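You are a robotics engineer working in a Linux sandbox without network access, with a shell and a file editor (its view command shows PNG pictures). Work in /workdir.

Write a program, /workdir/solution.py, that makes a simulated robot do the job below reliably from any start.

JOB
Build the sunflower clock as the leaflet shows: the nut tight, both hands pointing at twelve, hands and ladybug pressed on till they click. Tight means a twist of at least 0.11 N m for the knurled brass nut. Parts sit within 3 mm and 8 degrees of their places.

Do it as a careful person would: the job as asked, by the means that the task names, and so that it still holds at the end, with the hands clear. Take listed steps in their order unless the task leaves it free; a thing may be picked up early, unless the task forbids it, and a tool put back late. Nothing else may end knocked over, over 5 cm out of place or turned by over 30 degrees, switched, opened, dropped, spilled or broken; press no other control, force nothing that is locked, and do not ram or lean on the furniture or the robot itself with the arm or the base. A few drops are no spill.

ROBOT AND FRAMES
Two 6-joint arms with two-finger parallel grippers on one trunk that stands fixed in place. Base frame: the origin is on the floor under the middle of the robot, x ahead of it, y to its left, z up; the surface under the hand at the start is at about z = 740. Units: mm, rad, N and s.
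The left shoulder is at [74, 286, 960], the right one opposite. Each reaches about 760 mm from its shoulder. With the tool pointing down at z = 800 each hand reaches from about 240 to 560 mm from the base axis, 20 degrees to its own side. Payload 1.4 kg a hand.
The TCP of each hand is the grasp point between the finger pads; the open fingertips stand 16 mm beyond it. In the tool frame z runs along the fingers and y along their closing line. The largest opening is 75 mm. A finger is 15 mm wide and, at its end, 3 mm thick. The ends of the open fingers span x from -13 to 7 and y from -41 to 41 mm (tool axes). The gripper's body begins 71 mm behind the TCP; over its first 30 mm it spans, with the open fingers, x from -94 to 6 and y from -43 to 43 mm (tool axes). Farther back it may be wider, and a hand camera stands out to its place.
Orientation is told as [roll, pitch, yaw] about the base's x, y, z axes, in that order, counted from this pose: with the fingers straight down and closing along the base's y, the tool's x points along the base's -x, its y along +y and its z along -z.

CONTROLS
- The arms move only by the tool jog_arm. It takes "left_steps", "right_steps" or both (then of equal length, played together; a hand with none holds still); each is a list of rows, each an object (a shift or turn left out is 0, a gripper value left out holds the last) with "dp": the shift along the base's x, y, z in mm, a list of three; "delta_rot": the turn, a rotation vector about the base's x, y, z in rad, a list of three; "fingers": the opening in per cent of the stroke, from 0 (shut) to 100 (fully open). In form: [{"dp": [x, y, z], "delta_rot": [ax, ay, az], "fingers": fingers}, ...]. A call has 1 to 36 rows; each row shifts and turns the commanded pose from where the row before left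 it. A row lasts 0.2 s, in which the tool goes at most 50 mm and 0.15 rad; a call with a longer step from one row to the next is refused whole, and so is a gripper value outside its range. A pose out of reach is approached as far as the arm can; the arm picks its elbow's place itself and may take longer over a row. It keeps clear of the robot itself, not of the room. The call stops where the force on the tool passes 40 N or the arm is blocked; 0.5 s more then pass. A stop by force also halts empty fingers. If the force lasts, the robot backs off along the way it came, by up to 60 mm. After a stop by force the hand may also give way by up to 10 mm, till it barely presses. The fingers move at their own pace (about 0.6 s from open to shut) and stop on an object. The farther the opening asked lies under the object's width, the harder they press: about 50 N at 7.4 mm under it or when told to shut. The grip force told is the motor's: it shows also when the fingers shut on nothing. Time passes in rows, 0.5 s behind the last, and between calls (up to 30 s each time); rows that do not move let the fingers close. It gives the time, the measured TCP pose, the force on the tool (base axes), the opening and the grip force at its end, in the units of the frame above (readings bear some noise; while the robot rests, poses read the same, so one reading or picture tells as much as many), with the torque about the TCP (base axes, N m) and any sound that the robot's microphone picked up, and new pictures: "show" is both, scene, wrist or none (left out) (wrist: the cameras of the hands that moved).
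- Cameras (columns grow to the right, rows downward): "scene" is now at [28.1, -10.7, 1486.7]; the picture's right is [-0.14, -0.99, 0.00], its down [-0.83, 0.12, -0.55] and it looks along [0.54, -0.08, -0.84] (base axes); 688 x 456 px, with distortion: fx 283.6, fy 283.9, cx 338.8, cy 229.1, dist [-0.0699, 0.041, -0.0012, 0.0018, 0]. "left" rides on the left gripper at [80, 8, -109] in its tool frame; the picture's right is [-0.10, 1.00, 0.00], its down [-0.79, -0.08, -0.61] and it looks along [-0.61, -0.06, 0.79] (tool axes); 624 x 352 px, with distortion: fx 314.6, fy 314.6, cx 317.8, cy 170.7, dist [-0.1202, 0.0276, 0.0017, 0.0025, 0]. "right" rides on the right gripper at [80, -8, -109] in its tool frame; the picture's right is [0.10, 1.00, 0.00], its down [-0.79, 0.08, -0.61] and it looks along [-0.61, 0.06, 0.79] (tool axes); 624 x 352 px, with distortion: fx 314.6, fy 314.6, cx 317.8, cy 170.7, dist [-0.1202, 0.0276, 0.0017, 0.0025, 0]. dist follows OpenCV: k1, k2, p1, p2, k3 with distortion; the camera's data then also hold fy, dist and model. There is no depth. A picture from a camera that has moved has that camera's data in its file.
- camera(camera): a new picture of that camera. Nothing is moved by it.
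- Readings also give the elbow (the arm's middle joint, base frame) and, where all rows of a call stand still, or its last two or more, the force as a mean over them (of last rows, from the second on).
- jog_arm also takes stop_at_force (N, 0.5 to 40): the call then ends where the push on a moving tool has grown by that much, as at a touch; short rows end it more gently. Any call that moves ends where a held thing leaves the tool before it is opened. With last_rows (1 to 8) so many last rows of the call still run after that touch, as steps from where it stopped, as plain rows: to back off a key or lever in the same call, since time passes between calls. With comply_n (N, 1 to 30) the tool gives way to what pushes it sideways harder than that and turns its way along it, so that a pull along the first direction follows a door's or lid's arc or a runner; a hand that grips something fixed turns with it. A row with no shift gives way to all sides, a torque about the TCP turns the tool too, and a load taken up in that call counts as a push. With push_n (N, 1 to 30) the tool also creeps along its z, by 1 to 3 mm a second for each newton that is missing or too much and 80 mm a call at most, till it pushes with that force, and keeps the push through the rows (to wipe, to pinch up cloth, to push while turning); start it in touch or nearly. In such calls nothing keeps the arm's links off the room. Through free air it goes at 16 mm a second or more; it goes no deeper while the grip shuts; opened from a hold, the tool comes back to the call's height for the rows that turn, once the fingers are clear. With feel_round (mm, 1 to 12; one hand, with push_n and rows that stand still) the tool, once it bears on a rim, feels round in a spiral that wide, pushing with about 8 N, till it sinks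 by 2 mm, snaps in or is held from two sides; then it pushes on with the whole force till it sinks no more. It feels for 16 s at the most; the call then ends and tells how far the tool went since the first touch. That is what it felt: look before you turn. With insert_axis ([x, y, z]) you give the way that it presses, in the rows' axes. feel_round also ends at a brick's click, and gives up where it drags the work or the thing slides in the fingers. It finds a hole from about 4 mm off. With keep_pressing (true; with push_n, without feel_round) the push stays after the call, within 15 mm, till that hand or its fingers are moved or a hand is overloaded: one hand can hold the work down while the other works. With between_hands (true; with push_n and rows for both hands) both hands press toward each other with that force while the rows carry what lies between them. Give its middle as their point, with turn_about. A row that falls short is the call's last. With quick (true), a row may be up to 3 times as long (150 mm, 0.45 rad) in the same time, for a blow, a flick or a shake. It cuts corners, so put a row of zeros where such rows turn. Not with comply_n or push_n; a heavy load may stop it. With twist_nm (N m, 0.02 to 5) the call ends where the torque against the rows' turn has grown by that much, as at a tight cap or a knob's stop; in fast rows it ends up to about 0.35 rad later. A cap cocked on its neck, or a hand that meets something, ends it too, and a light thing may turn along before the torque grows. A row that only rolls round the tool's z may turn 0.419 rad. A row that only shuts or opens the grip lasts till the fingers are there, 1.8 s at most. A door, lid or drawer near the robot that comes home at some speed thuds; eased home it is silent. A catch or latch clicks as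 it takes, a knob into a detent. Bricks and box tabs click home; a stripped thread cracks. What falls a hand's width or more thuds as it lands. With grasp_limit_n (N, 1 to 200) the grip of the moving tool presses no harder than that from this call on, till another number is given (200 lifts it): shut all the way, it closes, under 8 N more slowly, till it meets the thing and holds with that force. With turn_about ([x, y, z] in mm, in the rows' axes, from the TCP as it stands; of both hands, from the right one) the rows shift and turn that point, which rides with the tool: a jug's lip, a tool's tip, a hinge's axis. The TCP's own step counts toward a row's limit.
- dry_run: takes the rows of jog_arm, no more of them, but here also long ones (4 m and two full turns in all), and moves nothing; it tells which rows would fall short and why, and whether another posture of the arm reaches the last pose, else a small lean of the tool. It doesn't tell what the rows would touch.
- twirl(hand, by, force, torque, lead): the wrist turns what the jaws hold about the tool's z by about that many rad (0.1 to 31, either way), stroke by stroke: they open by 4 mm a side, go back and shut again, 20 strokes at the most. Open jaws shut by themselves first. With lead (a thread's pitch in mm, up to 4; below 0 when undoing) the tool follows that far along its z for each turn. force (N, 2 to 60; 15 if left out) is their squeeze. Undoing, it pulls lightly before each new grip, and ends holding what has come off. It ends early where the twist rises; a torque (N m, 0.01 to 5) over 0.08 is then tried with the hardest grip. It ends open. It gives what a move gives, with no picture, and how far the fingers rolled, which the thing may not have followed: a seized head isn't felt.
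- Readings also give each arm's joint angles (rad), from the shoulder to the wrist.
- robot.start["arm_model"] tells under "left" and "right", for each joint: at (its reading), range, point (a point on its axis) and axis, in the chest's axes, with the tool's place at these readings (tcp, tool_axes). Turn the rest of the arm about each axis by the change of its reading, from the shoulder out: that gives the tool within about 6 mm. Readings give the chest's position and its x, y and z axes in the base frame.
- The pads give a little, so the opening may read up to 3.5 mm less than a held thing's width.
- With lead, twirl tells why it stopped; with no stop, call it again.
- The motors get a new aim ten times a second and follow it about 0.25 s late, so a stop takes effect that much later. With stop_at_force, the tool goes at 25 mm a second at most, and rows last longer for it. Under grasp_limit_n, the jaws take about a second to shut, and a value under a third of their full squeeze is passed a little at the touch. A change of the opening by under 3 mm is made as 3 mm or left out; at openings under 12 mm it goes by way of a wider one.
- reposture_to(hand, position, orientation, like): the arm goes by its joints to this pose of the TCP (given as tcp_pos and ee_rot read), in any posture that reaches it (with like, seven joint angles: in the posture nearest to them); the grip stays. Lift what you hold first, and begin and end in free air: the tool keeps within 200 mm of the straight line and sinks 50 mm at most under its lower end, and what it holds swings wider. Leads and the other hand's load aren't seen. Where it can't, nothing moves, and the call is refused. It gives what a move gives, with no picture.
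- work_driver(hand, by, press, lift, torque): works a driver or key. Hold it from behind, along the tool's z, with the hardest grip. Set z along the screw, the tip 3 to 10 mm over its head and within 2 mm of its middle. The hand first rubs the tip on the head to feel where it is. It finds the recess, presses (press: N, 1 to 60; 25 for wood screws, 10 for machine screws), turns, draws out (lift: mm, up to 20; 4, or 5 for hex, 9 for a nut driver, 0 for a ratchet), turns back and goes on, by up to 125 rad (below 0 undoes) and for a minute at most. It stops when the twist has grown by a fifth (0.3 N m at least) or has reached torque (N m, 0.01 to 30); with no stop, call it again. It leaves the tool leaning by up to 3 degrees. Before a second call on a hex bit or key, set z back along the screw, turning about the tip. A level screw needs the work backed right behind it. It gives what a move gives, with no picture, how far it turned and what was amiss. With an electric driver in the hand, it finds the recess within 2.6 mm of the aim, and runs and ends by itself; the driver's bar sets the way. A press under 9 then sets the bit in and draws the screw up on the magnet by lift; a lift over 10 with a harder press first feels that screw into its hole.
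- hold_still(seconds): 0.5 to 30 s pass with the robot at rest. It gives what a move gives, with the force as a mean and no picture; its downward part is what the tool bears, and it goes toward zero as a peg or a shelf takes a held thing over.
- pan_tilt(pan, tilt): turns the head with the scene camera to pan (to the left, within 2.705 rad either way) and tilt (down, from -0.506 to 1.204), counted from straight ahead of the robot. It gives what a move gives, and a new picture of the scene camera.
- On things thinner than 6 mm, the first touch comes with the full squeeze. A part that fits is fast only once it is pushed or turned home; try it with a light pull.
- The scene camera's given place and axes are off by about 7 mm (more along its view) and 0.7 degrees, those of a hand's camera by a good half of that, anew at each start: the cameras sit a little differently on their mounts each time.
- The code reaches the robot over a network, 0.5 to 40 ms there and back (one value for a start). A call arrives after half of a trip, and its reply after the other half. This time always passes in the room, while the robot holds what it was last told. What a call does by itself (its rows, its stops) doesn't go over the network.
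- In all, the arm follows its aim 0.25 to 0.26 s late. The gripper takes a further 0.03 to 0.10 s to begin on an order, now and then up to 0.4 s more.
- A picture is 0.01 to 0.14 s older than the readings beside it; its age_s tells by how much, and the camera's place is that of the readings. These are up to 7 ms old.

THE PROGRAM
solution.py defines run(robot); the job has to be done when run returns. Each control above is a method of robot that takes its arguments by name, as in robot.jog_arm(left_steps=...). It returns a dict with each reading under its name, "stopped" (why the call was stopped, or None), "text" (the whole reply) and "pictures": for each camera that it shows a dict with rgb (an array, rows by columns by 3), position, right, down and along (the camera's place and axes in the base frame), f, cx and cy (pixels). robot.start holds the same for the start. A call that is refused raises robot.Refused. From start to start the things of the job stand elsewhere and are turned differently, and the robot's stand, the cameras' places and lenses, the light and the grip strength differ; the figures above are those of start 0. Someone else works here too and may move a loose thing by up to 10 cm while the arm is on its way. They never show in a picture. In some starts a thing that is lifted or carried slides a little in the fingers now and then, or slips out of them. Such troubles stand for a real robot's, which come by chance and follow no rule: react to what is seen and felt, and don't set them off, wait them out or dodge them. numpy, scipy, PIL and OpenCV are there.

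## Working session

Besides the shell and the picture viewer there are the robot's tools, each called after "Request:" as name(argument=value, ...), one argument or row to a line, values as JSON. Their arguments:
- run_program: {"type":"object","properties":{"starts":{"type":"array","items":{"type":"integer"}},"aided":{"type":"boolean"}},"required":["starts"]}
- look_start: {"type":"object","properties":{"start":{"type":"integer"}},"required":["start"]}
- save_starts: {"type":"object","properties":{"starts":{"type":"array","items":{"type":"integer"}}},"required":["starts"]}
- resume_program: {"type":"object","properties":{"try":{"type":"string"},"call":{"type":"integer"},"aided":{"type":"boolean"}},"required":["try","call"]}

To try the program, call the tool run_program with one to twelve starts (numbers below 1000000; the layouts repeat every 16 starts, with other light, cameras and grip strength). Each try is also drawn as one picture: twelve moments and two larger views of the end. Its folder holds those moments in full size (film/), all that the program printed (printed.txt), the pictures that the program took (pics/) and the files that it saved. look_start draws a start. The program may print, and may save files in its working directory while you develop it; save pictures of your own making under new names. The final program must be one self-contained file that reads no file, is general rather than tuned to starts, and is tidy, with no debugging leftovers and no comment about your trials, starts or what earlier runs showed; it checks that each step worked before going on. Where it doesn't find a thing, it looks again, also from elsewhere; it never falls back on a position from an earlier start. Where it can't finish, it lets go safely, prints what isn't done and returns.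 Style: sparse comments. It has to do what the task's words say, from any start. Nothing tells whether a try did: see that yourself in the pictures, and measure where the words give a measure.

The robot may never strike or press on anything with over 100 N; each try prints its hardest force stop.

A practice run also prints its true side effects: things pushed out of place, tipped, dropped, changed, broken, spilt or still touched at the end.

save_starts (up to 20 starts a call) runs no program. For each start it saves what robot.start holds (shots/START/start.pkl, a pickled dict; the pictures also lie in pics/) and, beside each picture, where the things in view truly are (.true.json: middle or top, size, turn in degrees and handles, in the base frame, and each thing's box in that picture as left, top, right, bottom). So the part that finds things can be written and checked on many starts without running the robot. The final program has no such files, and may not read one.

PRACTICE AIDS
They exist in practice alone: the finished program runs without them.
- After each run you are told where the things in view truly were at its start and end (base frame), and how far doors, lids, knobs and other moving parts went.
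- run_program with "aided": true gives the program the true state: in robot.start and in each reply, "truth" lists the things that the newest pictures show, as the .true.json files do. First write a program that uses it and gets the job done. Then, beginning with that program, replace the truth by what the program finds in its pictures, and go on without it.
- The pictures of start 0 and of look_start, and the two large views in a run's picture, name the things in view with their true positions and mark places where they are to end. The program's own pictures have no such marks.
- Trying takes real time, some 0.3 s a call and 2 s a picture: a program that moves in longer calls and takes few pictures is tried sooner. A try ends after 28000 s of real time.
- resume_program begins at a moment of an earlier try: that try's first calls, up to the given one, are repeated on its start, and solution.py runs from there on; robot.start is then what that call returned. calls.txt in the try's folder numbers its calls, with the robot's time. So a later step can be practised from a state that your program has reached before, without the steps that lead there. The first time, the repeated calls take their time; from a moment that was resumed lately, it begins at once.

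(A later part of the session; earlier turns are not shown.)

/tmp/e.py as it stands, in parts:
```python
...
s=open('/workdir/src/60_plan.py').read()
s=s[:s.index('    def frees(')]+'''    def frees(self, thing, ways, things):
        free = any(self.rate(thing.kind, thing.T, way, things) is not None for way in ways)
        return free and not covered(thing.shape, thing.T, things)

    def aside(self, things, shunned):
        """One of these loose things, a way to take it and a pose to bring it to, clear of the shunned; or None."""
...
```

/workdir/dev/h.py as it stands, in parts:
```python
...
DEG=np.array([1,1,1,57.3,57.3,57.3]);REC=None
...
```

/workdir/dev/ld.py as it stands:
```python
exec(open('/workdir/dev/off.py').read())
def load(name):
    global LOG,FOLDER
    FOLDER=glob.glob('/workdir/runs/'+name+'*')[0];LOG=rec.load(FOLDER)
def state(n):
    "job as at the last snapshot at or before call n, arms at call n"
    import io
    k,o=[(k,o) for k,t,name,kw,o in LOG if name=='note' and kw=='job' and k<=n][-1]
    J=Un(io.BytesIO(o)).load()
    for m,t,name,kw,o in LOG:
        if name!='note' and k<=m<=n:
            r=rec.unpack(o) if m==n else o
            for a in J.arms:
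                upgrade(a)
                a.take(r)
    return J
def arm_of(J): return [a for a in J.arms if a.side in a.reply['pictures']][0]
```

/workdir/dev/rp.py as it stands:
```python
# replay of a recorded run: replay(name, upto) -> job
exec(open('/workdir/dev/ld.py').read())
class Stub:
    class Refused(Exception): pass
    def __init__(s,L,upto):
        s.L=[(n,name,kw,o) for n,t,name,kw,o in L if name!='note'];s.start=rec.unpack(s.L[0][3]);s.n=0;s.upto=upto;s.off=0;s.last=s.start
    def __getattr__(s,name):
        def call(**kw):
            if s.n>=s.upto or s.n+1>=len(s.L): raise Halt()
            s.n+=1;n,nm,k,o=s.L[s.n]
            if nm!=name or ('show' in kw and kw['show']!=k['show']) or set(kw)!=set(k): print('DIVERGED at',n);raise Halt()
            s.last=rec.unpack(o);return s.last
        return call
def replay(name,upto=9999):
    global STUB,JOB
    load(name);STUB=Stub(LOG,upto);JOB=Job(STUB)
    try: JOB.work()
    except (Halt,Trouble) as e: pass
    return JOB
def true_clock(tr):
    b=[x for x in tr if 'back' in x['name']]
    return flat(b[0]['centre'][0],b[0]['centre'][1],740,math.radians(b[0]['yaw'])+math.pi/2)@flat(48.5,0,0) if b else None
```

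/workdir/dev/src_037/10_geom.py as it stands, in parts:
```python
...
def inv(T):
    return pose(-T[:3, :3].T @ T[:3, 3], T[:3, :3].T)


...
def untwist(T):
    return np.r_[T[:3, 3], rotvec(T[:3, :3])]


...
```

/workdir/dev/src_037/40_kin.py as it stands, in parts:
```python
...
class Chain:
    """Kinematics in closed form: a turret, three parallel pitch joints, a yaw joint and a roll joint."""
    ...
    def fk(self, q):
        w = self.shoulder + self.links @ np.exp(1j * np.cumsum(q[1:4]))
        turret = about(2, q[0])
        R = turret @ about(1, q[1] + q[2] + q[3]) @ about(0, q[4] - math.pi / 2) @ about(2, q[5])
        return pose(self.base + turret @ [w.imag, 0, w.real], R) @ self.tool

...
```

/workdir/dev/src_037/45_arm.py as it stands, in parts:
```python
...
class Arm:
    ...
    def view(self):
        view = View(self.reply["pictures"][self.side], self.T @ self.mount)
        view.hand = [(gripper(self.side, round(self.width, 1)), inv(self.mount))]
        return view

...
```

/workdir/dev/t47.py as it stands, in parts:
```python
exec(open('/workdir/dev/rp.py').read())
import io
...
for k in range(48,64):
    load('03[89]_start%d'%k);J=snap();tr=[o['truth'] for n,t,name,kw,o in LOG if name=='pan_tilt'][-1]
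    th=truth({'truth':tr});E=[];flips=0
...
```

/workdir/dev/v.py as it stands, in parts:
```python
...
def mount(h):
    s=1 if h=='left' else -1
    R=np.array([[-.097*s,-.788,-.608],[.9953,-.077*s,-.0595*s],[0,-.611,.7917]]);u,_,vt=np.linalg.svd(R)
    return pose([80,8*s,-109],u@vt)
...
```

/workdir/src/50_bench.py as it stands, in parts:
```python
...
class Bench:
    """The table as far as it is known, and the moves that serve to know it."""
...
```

```bash
cd /workdir && cat > dev/t48.py <<'EOF'
exec(open('/workdir/dev/rp.py').read())
ALL={}
for k in range(48,64):
    if k==54: continue
    OUT=[]
    ci=Bench.clock_in
    def clock_in(s,view,*a,**kw):
        T=ci(s,view,*a,**kw);arm=s.working
        OUT.append(dict(q=arm.q.copy(),j=arm.joints-arm.offset,S=arm.mount@inv(view.T)@T,C=true_clock(STUB.last['truth']),mount=arm.mount,chain=arm.chain.__dict__));return T
    Bench.clock_in=clock_in;replay('03[89]_start%d'%k);Bench.clock_in=ci
    ALL[k]=OUT
pickle.dump(ALL,open('/workdir/dev/cal16.pkl','wb'))
EOF
python dev/t48.py; cat > dev/t49.py <<'EOF'
exec(open('/workdir/dev/rp.py').read())
ALL=pickle.load(open('/workdir/dev/cal16.pkl','rb'))
for k,D in ALL.items():
    ch=Chain.__new__(Chain);ch.__dict__.update(D[0]['chain'])
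    print(k,' | '.join(str(untwist(inv(ch.fk(d['j']))@d['C']@inv(d['S']))*DEG) for d in D).replace('  ',' '))
EOF
python dev/t49.py
```

```text
48 [-1. -0.8 -1.1 -1.5 -2.2 -1.9] | [ 1.3 0.8 -0.9 -2.4 0.3 -2.3] | [-1.8 -1.7 -0.8 -2.8 0.3 -1.8] | [ 1.7 -2.7 -0.7 -0.6 2.7 -2.3]
49 [-0.7 0.8 -1.8 -0.3 -1.3 0.5] | [ 0.1 1.2 -2.7 -1.4 -0.4 0.6] | [-1.3 0.7 -0.8 -1.4 -0.5 0.7] | [ 0.8 -0.1 -1.8 -1.  1.2 0.6]
50 [-1.1 2. -2.1 0.8 -1.8 0.8] | [-0.1 3.4 -4.1 -1.1 -1.6 1. ] | [-2.  1.9 0.6 -1. -1.7 1.3] | [ 1.7 0.8 -1.9 -1.8 0.3 1.3]
51 [ 1.7 1.8 -1.7 -0.7 0.8 2.8] | [ 2.4 -1.7 -0.2 0.1 1.  2.7] | [-1.1 -0.7 -2.1 0.5 0.8 2.7] | [-2.2 -1.9 -0.2 1.  0.4 2.4]
52 [ 2.3 2.1 -1.2 -0.3 -0.9 2. ] | [ 2.2 0.6 -2.4 -0.8 -0.1 1.7] | [-0.1 -0.5 0.9 -1. -0.2 2.2] | [ 0.5 -1.7 0.7 -0.3 0.9 2. ]
53 [-5.6 0.7 -1.4 2.6 1.3 -2.3] | [-2.9 3.6 -3.1 2.4 -1.7 -2.4] | [-2.  3.3 -1.  2.6 -1.8 -2.2] | [ 3.2 3.5 -0.9 0.2 -3.2 -1.9]
55 [11.8 -0.2 0.4 -6.1 3.  1.6] | [ 13.2 -11.8  8.4 -1.1  7.  0.2] | [ 6.2 -15.2 -0.9 -0.8  6.8  0.7] | [ -5.8 -17.3  8.4  5.6  4.7 -1. ]
56 [ 3.5 0.2 -0.1 -2. -0.4 0. ] | [ 4.4 -2.1 1.4 -1.3 1.7 -0.6] | [ 2.5 -4.  0.2 -1.1 1.7 -0.2] | [-0.7 -5.5 1.6 0.7 2.3 -0.7]
57 [-1.8 -1.8 -1.4 0.7 1.3 -2.2] | [-1. -2.3 -0.9 1.2 0.1 -2.2] | [-2. -2.1 -1.4 1.5 -0. -2.1] | [-1.2 -0.2 -1.  0.8 -1.3 -2.3]
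58 [ 2.9 -0.5 -1.1 -0.7 1.3 1. ] | [ 2.4 -3.  0.5 0.5 1.2 0.6] | [ 1.2 -3.5 -0.7 0.6 1.3 0.8] | [-3.1 -3.3 0.8 1.3 0.4 0.6]
59 [ 1.2 -0.6 0. -1.7 1.8 -2.2] | [ 2.6 -4.2 1.9 0.3 2.4 -2.6] | [ 0.9 -3.3 0.3 0.5 2.5 -2.6] | [-2.1 -4.8 0.7 2.1 1.1 -3. ]
60 [11.1 2.1 -1. -2.9 4.2 2.5] | [ 11.2 -10.3  5.  1.4  4.8  1.9] | [ 7.4 -10.  1.  1.7  4.9  2. ] | [ -4.2 -12.3  4.3  4.9  1.3  1.1]
61 [ 4.6 -2.7 0.4 -3.9 1.9 -1.8] | [ 6. -7.6 6.6 -0.8 4. -2.8] | [-0.1 -7.4 -2.1 -0.3 3.8 -2.4] | [-4.2 -9.1 4.2 3.3 2.5 -3.4]
62 [-1.9 -1.1 -2.  2.1 5.1 -2.4] | [-0.2 -2.8 1.4 5.  0.9 -2.5] | [-3.2 -0.2 -0.4 6.  0.6 -2.4] | [-1.2 -1.  2.  3.8 -4.2 -2.7]
63 [ 1.4 -2.2 0.7 -3.1 -0.2 -2.8] | [ 3.7 -4.5 4.4 -1.9 2.8 -3.5] | [ 1.4 -5.6 1.1 -1.7 2.9 -3.3] | [-1.8 -6.9 2.1 1.4 3.4 -3.9]
```

```bash
cd /workdir && ls && ls src dev && wc -l src/*.py && cat build.sh
```

```text
build.sh
dev
old
pics
runs
shots
solution.py
src
start0
view
dev:
__pycache__
back.pkl
cal16.pkl
cal4.pkl
calls.pkl
calls.py
crop.py
dialT.pkl
e1.py
e2.py
e3.py
ed.py
h.py
hand.pkl
hov_037_start40.pkl
hov_037_start47.pkl
j.py
j2.py
j3.py
j4.py
j5.py
ld.py
lead.pkl
lg.sh
lib0.py
mont.py
off.py
pk.py
rec.py
rp.py
set_037_start40.pkl
set_037_start47.pkl
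sh.py
sheet.py
src_037
src_rub
sweep.pkl
t1.py
t10.py
t11.py
t12.py
t13.py
t14.py
t15.py
t16.py
t17.py
t18.py
t19.py
t2.py
t20.py
t21.py
t22.py
t23.py
t24.py
t25.py
t26.py
t27.py
t28.py
t29.py
t3.py
t30.py
t31.py
t32.py
t33.py
t34.py
t35.py
t36.py
t4.py
t40.py
t41.py
t42.py
t43.py
t44.py
t45.py
t46.py
t47.py
t48.py
t49.py
t5.py
t6.py
t7.py
t8.py
t9.py
tr.py
v.py
x.py
x2.py
x3.py
z.py

src:
10_geom.py
20_vision.py
25_hand.py
30_parts.py
35_find.py
40_kin.py
45_arm.py
50_bench.py
60_plan.py
70_hands.py
80_job.py
   112 src/10_geom.py
   294 src/20_vision.py
    32 src/25_hand.py
   140 src/30_parts.py
   127 src/35_find.py
    63 src/40_kin.py
   191 src/45_arm.py
   271 src/50_bench.py
   218 src/60_plan.py
   370 src/70_hands.py
   221 src/80_job.py
  2039 total
#!/bin/sh
# usage: build.sh [dev file to append]; without one, the final program
cd /workdir
if [ -n "$1" ]; then cat src/[0-9]*.py $1 > solution.py; else cat src/[0-9]*.py | grep -v '#D$' > solution.py; fi
```

```bash
cd /workdir && cat src/10_geom.py src/20_vision.py src/25_hand.py src/30_parts.py
```

```text
import cmath
import contextlib
import functools
import itertools
import math

import cv2
import numpy as np
from scipy.optimize import least_squares, linear_sum_assignment
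from scipy.spatial import ConvexHull
from scipy.spatial.transform import Rotation

TABLE = 740.0
DOWN = np.diag([-1.0, 1.0, -1.0])
UP = np.array([0.0, 0.0, 1.0])
HERE = np.eye(4)


# ---------------------------------------------------------------- geometry

def rot(v):
    return cv2.Rodrigues(np.asarray(v, float))[0]


def rotvec(R):
    return Rotation.from_matrix(R).as_rotvec()


def pose(p=(0, 0, 0), R=None):
    T = np.eye(4)
    T[:3, 3] = p
    if R is not None:
        T[:3, :3] = R
    return T


def flat(x, y, z, yaw=0.0):
    return pose((x, y, z), rot([0, 0, yaw]))


def raised(T, h):
    return pose(T[:3, 3] + UP * h, T[:3, :3])


def levelled(T, z):
    return flat(T[0, 3], T[1, 3], z, heading(T))


def inv(T):
    return pose(-T[:3, :3].T @ T[:3, 3], T[:3, :3].T)


def apply(T, P):
    return np.asarray(P, float) @ T[:3, :3].T + T[:3, 3]


def twist(x):
    return pose(x[:3], rot(x[3:]))


def untwist(T):
    return np.r_[T[:3, 3], rotvec(T[:3, :3])]


def heading(T):
    return math.atan2(T[1, 0], T[0, 0])


def lean(T):
    return math.acos(min(1.0, max(-1.0, T[2, 2])))


def wrap(a):
    return (a + math.pi) % (2 * math.pi) - math.pi


def norm(v):
    return float(np.linalg.norm(v))


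def unit(v):
    return v / (np.linalg.norm(v, axis=-1, keepdims=True) + 1e-12)


def circle(r, n=24, at=(0, 0)):
    a = np.arange(n) * 2 * math.pi / n
    return np.c_[np.cos(a), np.sin(a)] * r + at


def rect(x0, x1, y0, y1):
    return np.array([[x0, y0], [x1, y0], [x1, y1], [x0, y1]], float)


def turned(outline, a):
    return outline @ rot([0, 0, a])[:2, :2].T


def inset(outline, d):
    e = unit(np.roll(outline, -1, 0) - outline)
    n1 = np.c_[-e[:, 1], e[:, 0]]
    n0 = np.roll(n1, 1, 0)
    return outline + d * (n0 + n1) / (1 + (n0 * n1).sum(1))[:, None]


def ring(outline, z):
    return np.c_[outline, np.full(len(outline), float(z))]


def prism(outline, z0, z1, bevel=0.0):
    if not bevel:
        return [ring(outline, z0), ring(outline, z1)]
    return [ring(outline, z0), ring(outline, z1 - bevel), ring(inset(outline, bevel), z1)]


# ---------------------------------------------------------------- pictures

def ramp(x, a, b):
    return np.clip((x - a) / (b - a), 0, 1)


def band(x, a, b, c, d):
    return ramp(x, a, b) * ramp(x, d, c)


# Membership in a colour class by hue, saturation and value (the table's value is 1).
COLOURS = {
    "green": lambda h, s, v: band(h, 72, 88, 150, 170) * ramp(s, 0.2, 0.45) * ramp(v, 0.05, 0.12),
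    "leaf": lambda h, s, v: band(h, 66, 78, 112, 125) * ramp(s, 0.3, 0.6) * ramp(v, 0.15, 0.3),
    "yellow": lambda h, s, v: band(h, 30, 38, 62, 75) * ramp(s, 0.35, 0.65) * ramp(v, 0.3, 0.5),
    "orange": lambda h, s, v: band(h, 4, 11, 30, 42) * ramp(s, 0.35, 0.65) * ramp(v, 0.3, 0.5),
    "red": lambda h, s, v: band(h, -30, -15, 10, 22) * ramp(s, 0.35, 0.6) * ramp(v, 0.25, 0.45),
    "wood": lambda h, s, v: band(h, 10, 22, 55, 80) * ramp(s, 0.1, 0.22) * ramp(v, 0.3, 0.55),
    "brass": lambda h, s, v: band(h, 15, 25, 58, 70) * ramp(s, 0.6, 0.8) * ramp(v, 0.2, 0.35),
    "pin": lambda h, s, v: band(h, 10, 20, 60, 76) * ramp(s, 0.4, 0.65),
    "brown": lambda h, s, v: band(h, -25, -8, 35, 50) * ramp(s, 0.18, 0.42) * ramp(v, 1.35, 1.0),
    "white": lambda h, s, v: ramp(s, 0.38, 0.18) * ramp(v, 0.6, 1.0),
    "black": lambda h, s, v: ramp(v, 0.75, 0.4),
    "dark": lambda h, s, v: ramp(np.log(v + 0.03), -0.2, -1.75),
    "bright": lambda h, s, v: ramp(s, 0.3, 0.18) * ramp(v, 1.2, 1.4),
    "table": lambda h, s, v: ramp(s, 0.3, 0.18) * band(v, 0.4, 0.6, 1.25, 1.45),
}


class View:
    """A picture with its lens and the camera's pose T in the room."""

    def __init__(self, pic, T=None):
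        self.K = np.array([[pic["f"], 0, pic["cx"]], [0, pic["fy"], pic["cy"]], [0, 0, 1]])
        self.dist = np.array(pic["dist"], float)
        given = pose(pic["position"], np.array([pic["right"], pic["down"], pic["along"]]).T)
        self.T = given if T is None else T
        self.raw = pic["rgb"]
        self.size = np.array(self.raw.shape[1::-1])
        rgb = self.raw.astype(np.float32)
        few = rgb[::3, ::3].reshape(-1, 3)
        top = few.max(1)
        grey = (top - few.min(1) < 0.24 * top) & (top > 70) & (top < 225)
        table = np.median(few[grey], axis=0) if grey.sum() > 300 else np.array([135.0, 132.0, 128.0])
        self.rgb = cv2.GaussianBlur(rgb / table.astype(np.float32), (0, 0), 0.6)
        h, self.s, self.v = cv2.split(cv2.cvtColor(self.rgb, cv2.COLOR_RGB2HSV))
        self.h = np.where(h > 270, h - 360, h)
        self.maps, self.hand = {}, []

    def colour(self, name):
        if name not in self.maps:
            self.maps[name] = COLOURS[name](self.h, self.s, self.v).astype(np.float32)
        return self.maps[name]

    def pixels(self, X):
        """Pixels of points given in the camera's frame."""
        k1, k2, p1, p2, k3 = self.dist
        z = np.maximum(X[..., 2], 1.0)
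        x, y = np.clip(X[..., 0] / z, -3, 3), np.clip(X[..., 1] / z, -3, 3)
        r = x * x + y * y
        g = 1 + r * (k1 + r * (k2 + r * k3))
        u = x * g + 2 * p1 * x * y + p2 * (r + 2 * x * x)
        w = y * g + 2 * p2 * x * y + p1 * (r + 2 * y * y)
        return np.stack([u * self.K[0, 0] + self.K[0, 2], w * self.K[1, 1] + self.K[1, 2]], -1)

    def project(self, P):
        return self.pixels(apply(inv(self.T), P))

    def rays(self, uv):
        """Directions in the camera's frame, with a depth of 1."""
        uv = np.asarray(uv, float).reshape(-1, 1, 2)
        xy = cv2.undistortPointsIter(uv, self.K, self.dist, None, None, (1, 12, 0)).reshape(-1, 2)
        return np.c_[xy, np.ones(len(xy))]

    def onto(self, uv, z):
        d = self.rays(uv) @ self.T[:3, :3].T
        return self.T[:3, 3] + d * ((z - self.T[2, 3]) / np.minimum(d[:, 2], -1e-3))[:, None]

    def masked(self):
        """Where the camera's own gripper fills the picture."""
        mask = np.zeros(self.v.shape, np.uint8)
        for shape, T in self.hand:
            X = apply(T, shape.points)
            for k in range(len(shape.colours)):
                mine = X[(shape.solid == k) & (np.hypot(X[:, 0], X[:, 1]) < 1.7 * X[:, 2])]
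                if len(mine):
                    cv2.fillConvexPoly(mask, cv2.convexHull(self.pixels(mine).round().astype(np.int32)), 1)
        return cv2.dilate(mask, np.ones((7, 7), np.uint8))

    def within(self, uv, margin=0):
        return ((uv >= margin) & (uv <= self.size - 1 - margin)).all(-1)


def sample(image, uv):
    uv = uv.astype(np.float32)
    return cv2.remap(image, uv[..., 0], uv[..., 1], cv2.INTER_LINEAR, borderMode=cv2.BORDER_REPLICATE)


class Shape:
    """Solids as (colour, rings from bottom to top), and holes as (colour, outline, colour inside)."""

    def __init__(self, solids, holes=(), step=2.0):
        self.colours = [c for c, _ in solids]
        self.corners = np.vstack([r for _, rings in solids for r in rings])
        self.blocks = [np.vstack(rings) for _, rings in solids]
        self.rims = [rim for _, rim, _ in holes]
        self.radius, self.top = np.linalg.norm(self.corners[:, :2], axis=1).max(), self.corners[:, 2].max()
        self.middle = (self.blocks[0].max(0) + self.blocks[0].min(0)) / 2
        self.bound = np.linalg.norm(self.corners - self.middle, axis=1).max()
        self.planes, self.balls, edges = [], [], []
        for k, (_, rings) in enumerate(solids):
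            pts = np.vstack(rings)
            eq = ConvexHull(pts).equations
            self.planes.append(eq[np.unique(eq.round(3), axis=0, return_index=True)[1]])
            mid = (pts.max(0) + pts.min(0)) / 2
            self.balls.append((mid, np.linalg.norm(pts - mid, axis=1).max()))
            nxt = [np.roll(r, -1, 0) for r in rings]
            sides = [unit(np.cross(b1 - a0, b0 - a1) * -1) for a0, a1, b0, b1 in zip(rings, nxt, rings[1:], nxt[1:])]
            sides = [s * np.sign((s * (r - r.mean(0))).sum()) for s, r in zip(sides, rings)]
            caps = [np.tile(unit(np.cross(r, n).sum(0)) * sign, (len(r), 1))
                    for r, n, sign in ((rings[0], nxt[0], -1), (rings[-1], nxt[-1], 1))]
            faces = [caps[0]] + sides + [caps[1]]
            for i, r in enumerate(rings):
                edges += [(*e, k, -1) for e in zip(r, nxt[i], faces[i], faces[i + 1])]
            for i, s in enumerate(sides):
                edges += [(*e, k, -1) for e in zip(rings[i], rings[i + 1], np.roll(s, 1, 0), s)]
        self.walls, self.starts = np.vstack(self.planes), np.cumsum([0] + [len(p) for p in self.planes[:-1]])
        self.holes = [(c, inner) for c, _, inner in holes]
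        for j, (_, rim, _) in enumerate(holes):
            nxt = np.roll(rim, -1, 0)
            up = unit(np.cross(rim, nxt).sum(0))
            edges += [(a, b, up, np.cross(up, unit(b - a)), -1, j) for a, b in zip(rim, nxt)]
        a, b, n1, n2, solid, hole = (np.array(x) for x in zip(*edges))
        self.a, self.b = a, b
        count = np.maximum(1, np.round(np.linalg.norm(b - a, axis=1) / step)).astype(int)
        self.edge = np.repeat(np.arange(len(a)), count)
        self.t = np.concatenate([(np.arange(n) + 0.5) / n for n in count])[:, None]
        e = self.edge
        self.points = a[e] + (b - a)[e] * self.t
        self.along = unit(b - a)[e]
        self.weight = np.minimum(1.0, np.linalg.norm(b - a, axis=1) / step)[e]
        self.n1, self.n2, self.solid, self.hole = n1[e], n2[e], solid[e], hole[e]


def cast(rays, things, skip=None):
    """Depth and colour of what rays from the camera meet first; things are (shape, pose in the camera)."""
    depth = np.full(len(rays), np.inf)
    colour = np.full(len(rays), "", dtype="U8")
    length = (rays * rays).sum(1)
    for i, (shape, T) in enumerate(things):
        m = apply(T, shape.middle)
        if (m @ m - (rays @ m) ** 2 / length).min() > shape.bound ** 2:
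            continue
        o, d = inv(T)[:3, 3], rays @ T[:3, :3]
        for k, (eq, (mid, radius)) in enumerate(zip(shape.planes, shape.balls)):
            m = mid - o
            near = m @ m - (d @ m) ** 2 / length < radius ** 2
            if i == 0 and skip is not None:
                near &= skip != k
            idx = np.flatnonzero(near)
            if not len(idx):
                continue
            slope = d[idx] @ eq[:, :3].T
            t = -(eq[:, :3] @ o + eq[:, 3]) / np.where(np.abs(slope) < 1e-9, 1e-9, slope)
            enter = np.where(slope < -1e-9, t, -np.inf).max(1)
            leave = np.where(slope >= -1e-9, t, np.inf).min(1)
            hit = (enter < leave) & (enter > 0) & (enter < depth[idx])
            depth[idx[hit]] = enter[hit]
            colour[idx[hit]] = shape.colours[k]
    return depth, colour


def outline(view, shape, T, others, margin=2.5):
    """Visible outline samples of a shape at T (camera frame): indices, outward normals, colours within and without."""
    sight = inv(T)[:3, 3] - shape.points
    f1, f2 = (shape.n1 * sight).sum(1), (shape.n2 * sight).sum(1)
    idx = np.flatnonzero(np.where(shape.hole < 0, f1 * f2 < 0, f1 > 0.25 * np.linalg.norm(sight, axis=1)))
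    X = apply(T, shape.points[idx])
    uv = view.pixels(X)
    keep = view.within(uv, 4) & (X[:, 2] > 20)
    idx, X, uv = idx[keep], X[keep], uv[keep]
    if not len(idx):
        return idx, uv, np.array([], "U8"), np.array([], "U8"), np.zeros(0)
    tangent = view.pixels(X + 0.5 * shape.along[idx] @ T[:3, :3].T) - uv
    span = np.linalg.norm(tangent, axis=1)
    normal = unit(np.c_[tangent[:, 1], -tangent[:, 0]])
    hole = shape.hole[idx]
    out = np.where(hole[:, None] < 0, shape.n1[idx] + shape.n2[idx], shape.n2[idx])
    normal *= np.sign(((view.pixels(X + 0.5 * out @ T[:3, :3].T) - uv) * normal).sum(1))[:, None]
    inner = np.array([shape.colours[s] if h < 0 else shape.holes[h][0] for s, h in zip(shape.solid[idx], hole)], "U8")
    things = [(shape, T)] + list(others)
    skip = shape.solid[idx]
    depth, colour = cast(view.rays(np.r_[uv - margin * normal, uv + margin * normal]), things, np.r_[skip, skip])
    (d_in, d_out), (c_in, outer) = np.split(depth, 2), np.split(colour, 2)
    slack = X[:, 2] - 2.5 * margin * X[:, 2] / view.K[0, 0]
    outer = np.where(hole < 0, outer, np.array([shape.holes[h][1] if h >= 0 else "" for h in hole], "U8"))
    keep = ((d_in > slack) | ((c_in == inner) & (hole < 0))) & (d_out > slack) & (outer != inner)
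    weight = shape.weight[idx] * np.minimum(1.0, span * 2 * X[:, 2] / view.K[0, 0]) ** 2
    return idx[keep], normal[keep], inner[keep], outer[keep], weight[keep]


def edges_near(view, uv, normal, inner, outer, reach):
    """Offset along each normal to the nearest edge with the right colour within, and its strength."""
    s = np.arange(-reach - 3, reach + 3.01, 0.5)
    grid = uv[:, None] + s[None, :, None] * normal[:, None]
    member = np.zeros(grid.shape[:2], np.float32)
    for name in set(inner):
        rows = inner == name
        member[rows] = sample(view.colour({"black": "dark"}.get(name, name)), grid[rows])
    rgb = sample(view.rgb, grid)
    dark = outer == "hole"
    member[dark] = rgb[dark].max(2) / np.maximum(rgb[dark].max((1, 2)), 0.2)[:, None]
    drop = (member[:, 2:-10] + member[:, 4:-8] - member[:, 8:-4] - member[:, 10:-2]) / 2
    k = (drop * np.exp(-0.25 * (s[6:-6] / reach) ** 2)).argmax(1)
    n = np.arange(len(uv))
    strength, k = drop[n, k], k + 6
    within, without = rgb[n, k - 5], rgb[n, k + 5]
    # Judged across the part's own colour, its shading doesn't shift the edge.
    own = unit(within)
    vivid = ~dark & ~np.isin(inner, ("black", "brown", "white")) & ~np.isin(outer, ("black", "brown"))
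    axis = without - within
    axis -= own * (own * axis).sum(1, keepdims=True) * np.where(vivid & (inner != "wood"), 0.85, 0.0)[:, None]
    line = (rgb * unit(axis)[:, None]).sum(2)
    slope = np.pad(line[:, 2:] - line[:, :-2], ((0, 0), (1, 1)))
    window = k[:, None] + np.arange(-4, 5)
    j = window[n, slope[n[:, None], window].argmax(1)]
    a, b, c = slope[n, j - 1], slope[n, j], slope[n, j + 1]
    offset = s[j] + 0.5 * np.clip(0.5 * (a - c) / np.minimum(a - 2 * b + c, -1e-6), -1, 1)
    return offset, ramp(strength, 0.15, 0.5) * ramp(b, 0.01, 0.04)


class Fit:
    """A pose, how many outline samples should show at it, and how many of them do."""

    def __init__(self, T, total=0.0, count=0.0):
        self.T, self.total, self.count, self.share = T, total, count, count / max(total, 1e-9)

    def good(self, share=0.6, count=20):
        return self.share >= share and self.count >= count


def fit(view, parts, T, sigma, others=(), reaches=(8, 5, 3, 2, 2)):
    """Refines the pose T (camera frame) of a group of (shape, pose in the group) on its outlines.

    sigma is the doubt about the prior pose, in the group's own axes. Others may hide parts of it."""
    prior = T
    firm = 1 / np.asarray(sigma, float) ** 2
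    P = drawn = None
    for reach in reaches:
        if P is None or np.abs(view.pixels(apply(T, P)) - drawn).mean() > 1.0:
            found = []
            for i, (shape, at) in enumerate(parts):
                rest = [(s, T @ a) for j, (s, a) in enumerate(parts) if j != i] + list(others)
                idx, normal, inner, outer, weight = outline(view, shape, T @ at, rest)
                found.append((apply(at, shape.points[idx]), normal, inner, outer, weight))
            P, normal, inner, outer, weight = (np.concatenate(x) for x in zip(*found))
            if len(P) < 6:
                return Fit(T)
            drawn = view.pixels(apply(T, P))
        uv = view.pixels(apply(T, P))
        offset, strength = edges_near(view, uv, normal, inner, outer, reach)
        goal = (uv * normal).sum(1) + offset
        for scale in np.maximum(0.5, reach * np.array([0.6, 0.4, 0.25, 0.2])):
            here = (view.pixels(apply(T, P)) * normal).sum(1)
            J = np.stack([((view.pixels(apply(T @ twist(d), P)) * normal).sum(1) - here) / d.sum()
                          for d in np.diag([1e-2] * 3 + [1e-4] * 3)], 1)
            miss = goal - here
            w = weight * strength / (1 + (miss / scale) ** 2) ** 2 / max(1.0, scale) ** 2
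            H = J.T @ (J * w[:, None])
            T = T @ twist(np.linalg.solve(H + np.diag(firm), J.T @ (w * miss) - firm * untwist(inv(prior) @ T)))
    return Fit(T, weight.sum(), weight[(np.abs(miss) < 1.2) & (strength > 0.3)].sum())


def refine(view, parts, T, sigma, others=(), reaches=(8, 5, 3, 2, 2)):
    """As fit, with all poses in the room and the camera's own gripper in the way."""
    eye = inv(view.T)
    found = fit(view, parts, eye @ T, sigma, view.hand + [(s, eye @ U) for s, U in others], reaches)
    found.T = view.T @ found.T
    return found


def gap(points, things):
    """The least distance of points from things, given as (shape, pose); at most 30."""
    least = 30.0
    for shape, T in things:
        P = (points - T[:3, 3]) @ T[:3, :3]
        P = P[(np.hypot(P[:, 0], P[:, 1]) < shape.radius + least) & (P[:, 2] < shape.top + least)]
        if len(P):
            out = P @ shape.walls[:, :3].T + shape.walls[:, 3]
            least = min(least, np.maximum.reduceat(out, shape.starts, axis=1).min())
    return least


# ---------------------------------------------------------------- the gripper

SIDE = {"right": 1, "left": -1}
TIP = 16.0
# Sections of a finger: z, rear x, front x, inner y, outer y.
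FINGER_END = [(-30, -46.5, 7, 2.3, 15.5), (-9.5, -26.8, 7, 0.6, 7.1), (TIP, -5.2, 7, 0, 2.75)]
FINGER_ROOTS = ([(-60.9, -66, 7, 1.7, 25.1), (-52.7, -60, 7, 1.7, 25.1)],
                [(-68.6, -66, 5.6, 2.7, 24.5), (-47.7, -56, 5.6, 2.7, 24.4)])


@functools.lru_cache(maxsize=None)
def gripper(side, width):
    def span(x0, x1, y0, y1, sign):
        return rect(x0, x1, *sorted((sign * (width / 2 + y0), sign * (width / 2 + y1))))

    solids = [("black", prism(rect(-94, -0.9, -37.8, 37.8), -100, -68.9))]
    for sign, root, front in zip((SIDE[side], -SIDE[side]), FINGER_ROOTS, (-20, 5.7)):
        rings = [ring(span(*s[1:], sign), s[0]) for s in root + FINGER_END]
        solids += [("black", rings[:4]), ("black", rings[3:]),
                   ("black", prism(span(-94, front, -35, 20, sign), -72, -61.7))]
    return Shape(solids)


@functools.lru_cache(maxsize=None)
def gripper_points(side, width):
    """Points on the gripper and its camera, dense on the fingers' ends."""
    P = gripper(side, width).points
    box = np.array(list(itertools.product((-21, 0, 8), (-21, 0, 21), (-23, 0))))
    camera = box @ rot([0, -0.657, 0]).T + [80, -8 * SIDE[side], -109]
    return np.vstack([P[P[:, 2] > -25][::2], P[P[:, 2] <= -25][::9], camera])


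# ---------------------------------------------------------------- the kit
# Each part's origin is on its underside, under its hole; x points to twelve or to its tip.

DECK, PEG_TOP, PEG_RING, BUG_PIN = 16.0, 27.0, 68.0, -172.0
RAIL, DIAL_STAND = 18.0, 24.0


def mirrored(half):
    half = np.array(half, float)
    return np.vstack([half * [1, -1], half[::-1]])


def keyed(half, cut):
    return np.array([[-half, -half], [half, -half], [half, half - cut], [half - cut, half], [-half, half]])


def rod(radius, z0, z1, bevel=0.0, x=0.0, n=16):
    return prism(circle(radius, n, (x, 0)), z0, z1, bevel)


def back_shape():
    boards = [circle(86.2, 48), rect(-183.4, -80, -10.4, 10.4), rect(-155.4, -134.6, -29.3, 29.3)]
    pegs = [turned(rect(-7, 7, -3, 3) + [PEG_RING, 0], k * math.pi / 6) for k in range(12)]
    pegs += [rect(-4.1, 4.1, -4.1, 4.1) + [-145, y] for y in (19, -19)]
    return Shape([("green", prism(b, 0, DECK, 0.4)) for b in boards]
                 + [("wood", prism(p, DECK, PEG_TOP, 0.9)) for p in pegs]
                 + [("pin", rod(2.6, DECK, 37, 0.6, 44, 10)), ("pin", rod(3, DECK, 23.5, 0.6, BUG_PIN, 12))])


def movement_shape():
    return Shape([("black", prism(keyed(28.2, 14.1), 0, 22, 1)), ("pin", rod(5.05, 22, 46.9, 0.8)),
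                  ("white", rod(3.2, 46.9, 56.4, 0.4)), ("pin", rod(1.7, 56.4, 64.6, 0.6, n=10))])


def petal_shape(colour):
    half = [(-11.9, 7.9), (5, 11.8), (16.7, 15.6), (26.4, 16.5), (37.1, 13.4), (47.5, 7), (54.4, 1.6)]
    return Shape([(colour, prism(mirrored(half), 0, 13.8, 1.8))],
                 [(colour, ring(rect(-7.25, 7.25, -3.2, 3.2), 13.8), "hole")])


def leaf_shape():
    half = [(-10.1, 8), (3.9, 11.5), (17.7, 17), (28, 18.1), (39.7, 14.5), (50.9, 7.5), (58.2, 1.7)]
    return Shape([("leaf", prism(mirrored(half), 0, 14, 1.8))],
                 [("leaf", ring(rect(-4.35, 4.35, -4.35, 4.35), 14), "hole")])


def dial_shape():
    return Shape([("brown", rod(78.2, 0, 5, 0.5, n=48)), ("brown", rod(20.5, 5, 14.7, n=24))],
                 [("brown", ring(circle(5.5, 16), 14.7), "hole")])


def nut_shape(foot):
    return Shape([("brass", rod(12.85, foot, 8.5, 0.5, n=24))], [("brass", ring(circle(5.1, 16), 8.5), "hole")], 1.2)


def hand_shape(colour, hub, hole, blade):
    return Shape([(colour, rod(hub, 0, 8.5, n=24)), (colour, prism(mirrored(blade), 0, 1.5))],
                 [(colour, ring(circle(hole, 12), 8.5), "hole")], 1.2)


def ladybug_shape():
    dome = [ring(circle(10.6 * math.cos(a)), 7.8 + 8.6 * math.sin(a)) for a in (0, 0.35, 0.7, 1.05, 1.35)]
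    head = [ring(circle(4.4 * math.cos(a), 12, (9.8, 0)), 5 + 4.4 * math.sin(a)) for a in (-1.2, -0.6, 0, 0.6, 1.2)]
    return Shape([("red", [ring(circle(10.6), 0)] + dome), ("black", head)], step=1.2)


def rack_shape():
    rails = [prism(rect(x - 2.7, x + 2.7, -58.5, 58.5), 7.7, RAIL) for x in (0, 33.3)]
    return Shape([("wood", p) for p in [prism(rect(-19.5, 78.3, -60.7, 60.7), 0, 7.7)] + rails])


SHAPES = {
    "back": back_shape(), "movement": movement_shape(), "orange petal": petal_shape("orange"),
    "yellow petal": petal_shape("yellow"), "leaf": leaf_shape(), "dial": dial_shape(), "nut": nut_shape(0),
    "hour hand": hand_shape("white", 7.9, 2.95, [(7, 2.65), (29, 5.4), (43, 0.95)]),
    "minute hand": hand_shape("red", 7.6, 1.7, [(7, 2.5), (45.2, 3.65), (66.5, 0.7)]),
    "ladybug": ladybug_shape(), "rack": rack_shape(),
}
# On the dial the nut's side mirrors the brown, and only its top shows.
NUT_TOP = nut_shape(7.7)
STAND = Shape([("wood", rod(58, 0, DIAL_STAND))])
LEAFLET = Shape([("white", [ring(rect(0, 220, -215, 215), 0), ring(rect(110, 115, -215, 215), 280)])], step=100)
ON_RACK = {"nut": flat(0, -44, RAIL), "hour hand": flat(0, 0, RAIL), "minute hand": flat(0, 42, RAIL)}


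def petal_seat(hour):
    return flat(0, 0, 0, -hour * math.pi / 6) @ flat(PEG_RING, 0, DECK)


# The leaflet's steps: each kind with its seats on the back.
SEATS = {
    "movement": [flat(0, 0, 8)],
    "orange petal": [petal_seat(h) for h in range(12) if h % 3 == 0],
    "yellow petal": [petal_seat(h) for h in range(12) if h % 3],
    "leaf": [flat(-145, 19 * s, DECK, s * math.pi / 2) for s in (1, -1)],
    "dial": [flat(0, 0, 31)],
    "nut": [flat(0, 0, 46.8)],
    "hour hand": [flat(0, 0, 56.6)],
    "minute hand": [flat(0, 0, 65.8)],
    "ladybug": [flat(BUG_PIN, 0, DECK)],
}

KINDS = {NUT_TOP: "nut", **{shape: kind for kind, shape in SHAPES.items()}}


def seat_of(shape, T):
    return min(SEATS[KINDS[shape]], key=lambda seat: norm((seat - T)[:3, 3]))


# Heights at which a part that is off its mark comes to stand on its way down.
LEDGES = {
    "movement": [DECK], "orange petal": [PEG_TOP], "yellow petal": [PEG_TOP], "leaf": [PEG_TOP],
    "dial": [72.6, 64.4, 54.9, 37], "nut": [72.6, 64.4], "hour hand": [72.6, 64.4], "minute hand": [72.6],
    "ladybug": [23.5],
}
TIGHTEST = {"dial": 54.9, "nut": 64.4}
THREAD_START, TIGHT = 53.9, 0.11
SNAPS = ("hour hand", "minute hand", "ladybug")

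ENDS, SIDES = (0, math.pi), (math.pi / 2, -math.pi / 2)
ANY = tuple(k * math.pi / 6 for k in range(12))
ALONG = tuple(a + b for a in ENDS for b in (0, 0.55, -0.55))


def holds(yaws, x, z, width):
    """For each heading to take a part by: where the fingertips go (along x, above the underside) and its width there."""
    return dict.fromkeys(yaws, (x, z, width))


PETAL_HOLDS = {**holds(ENDS, 25, 2.5, 33), **holds(SIDES, 21.25, 2.5, 66.3)}
HOLDS = {
    "movement": holds(ANY[::3], 0, 10.5, 56.4), "orange petal": PETAL_HOLDS, "yellow petal": PETAL_HOLDS,
    "leaf": {**holds(ENDS, 26, 2.5, 36), **holds(SIDES, 24.05, 2.5, 68.3)}, "dial": holds(ANY, 0, 7, 41.5),
    "nut": holds(ANY, 0, 2.5, 25.7), "hour hand": holds(ALONG, 0, 2, 15.8), "minute hand": holds(ALONG, 0, 2, 15.5),
    "ladybug": holds(ALONG, 0, 1.5, 21),
}
# Petals and leaves droop over the board's edge, this far from their holes.
BRINKS = {"orange petal": 18.0, "yellow petal": 18.0, "leaf": 10.0}
```

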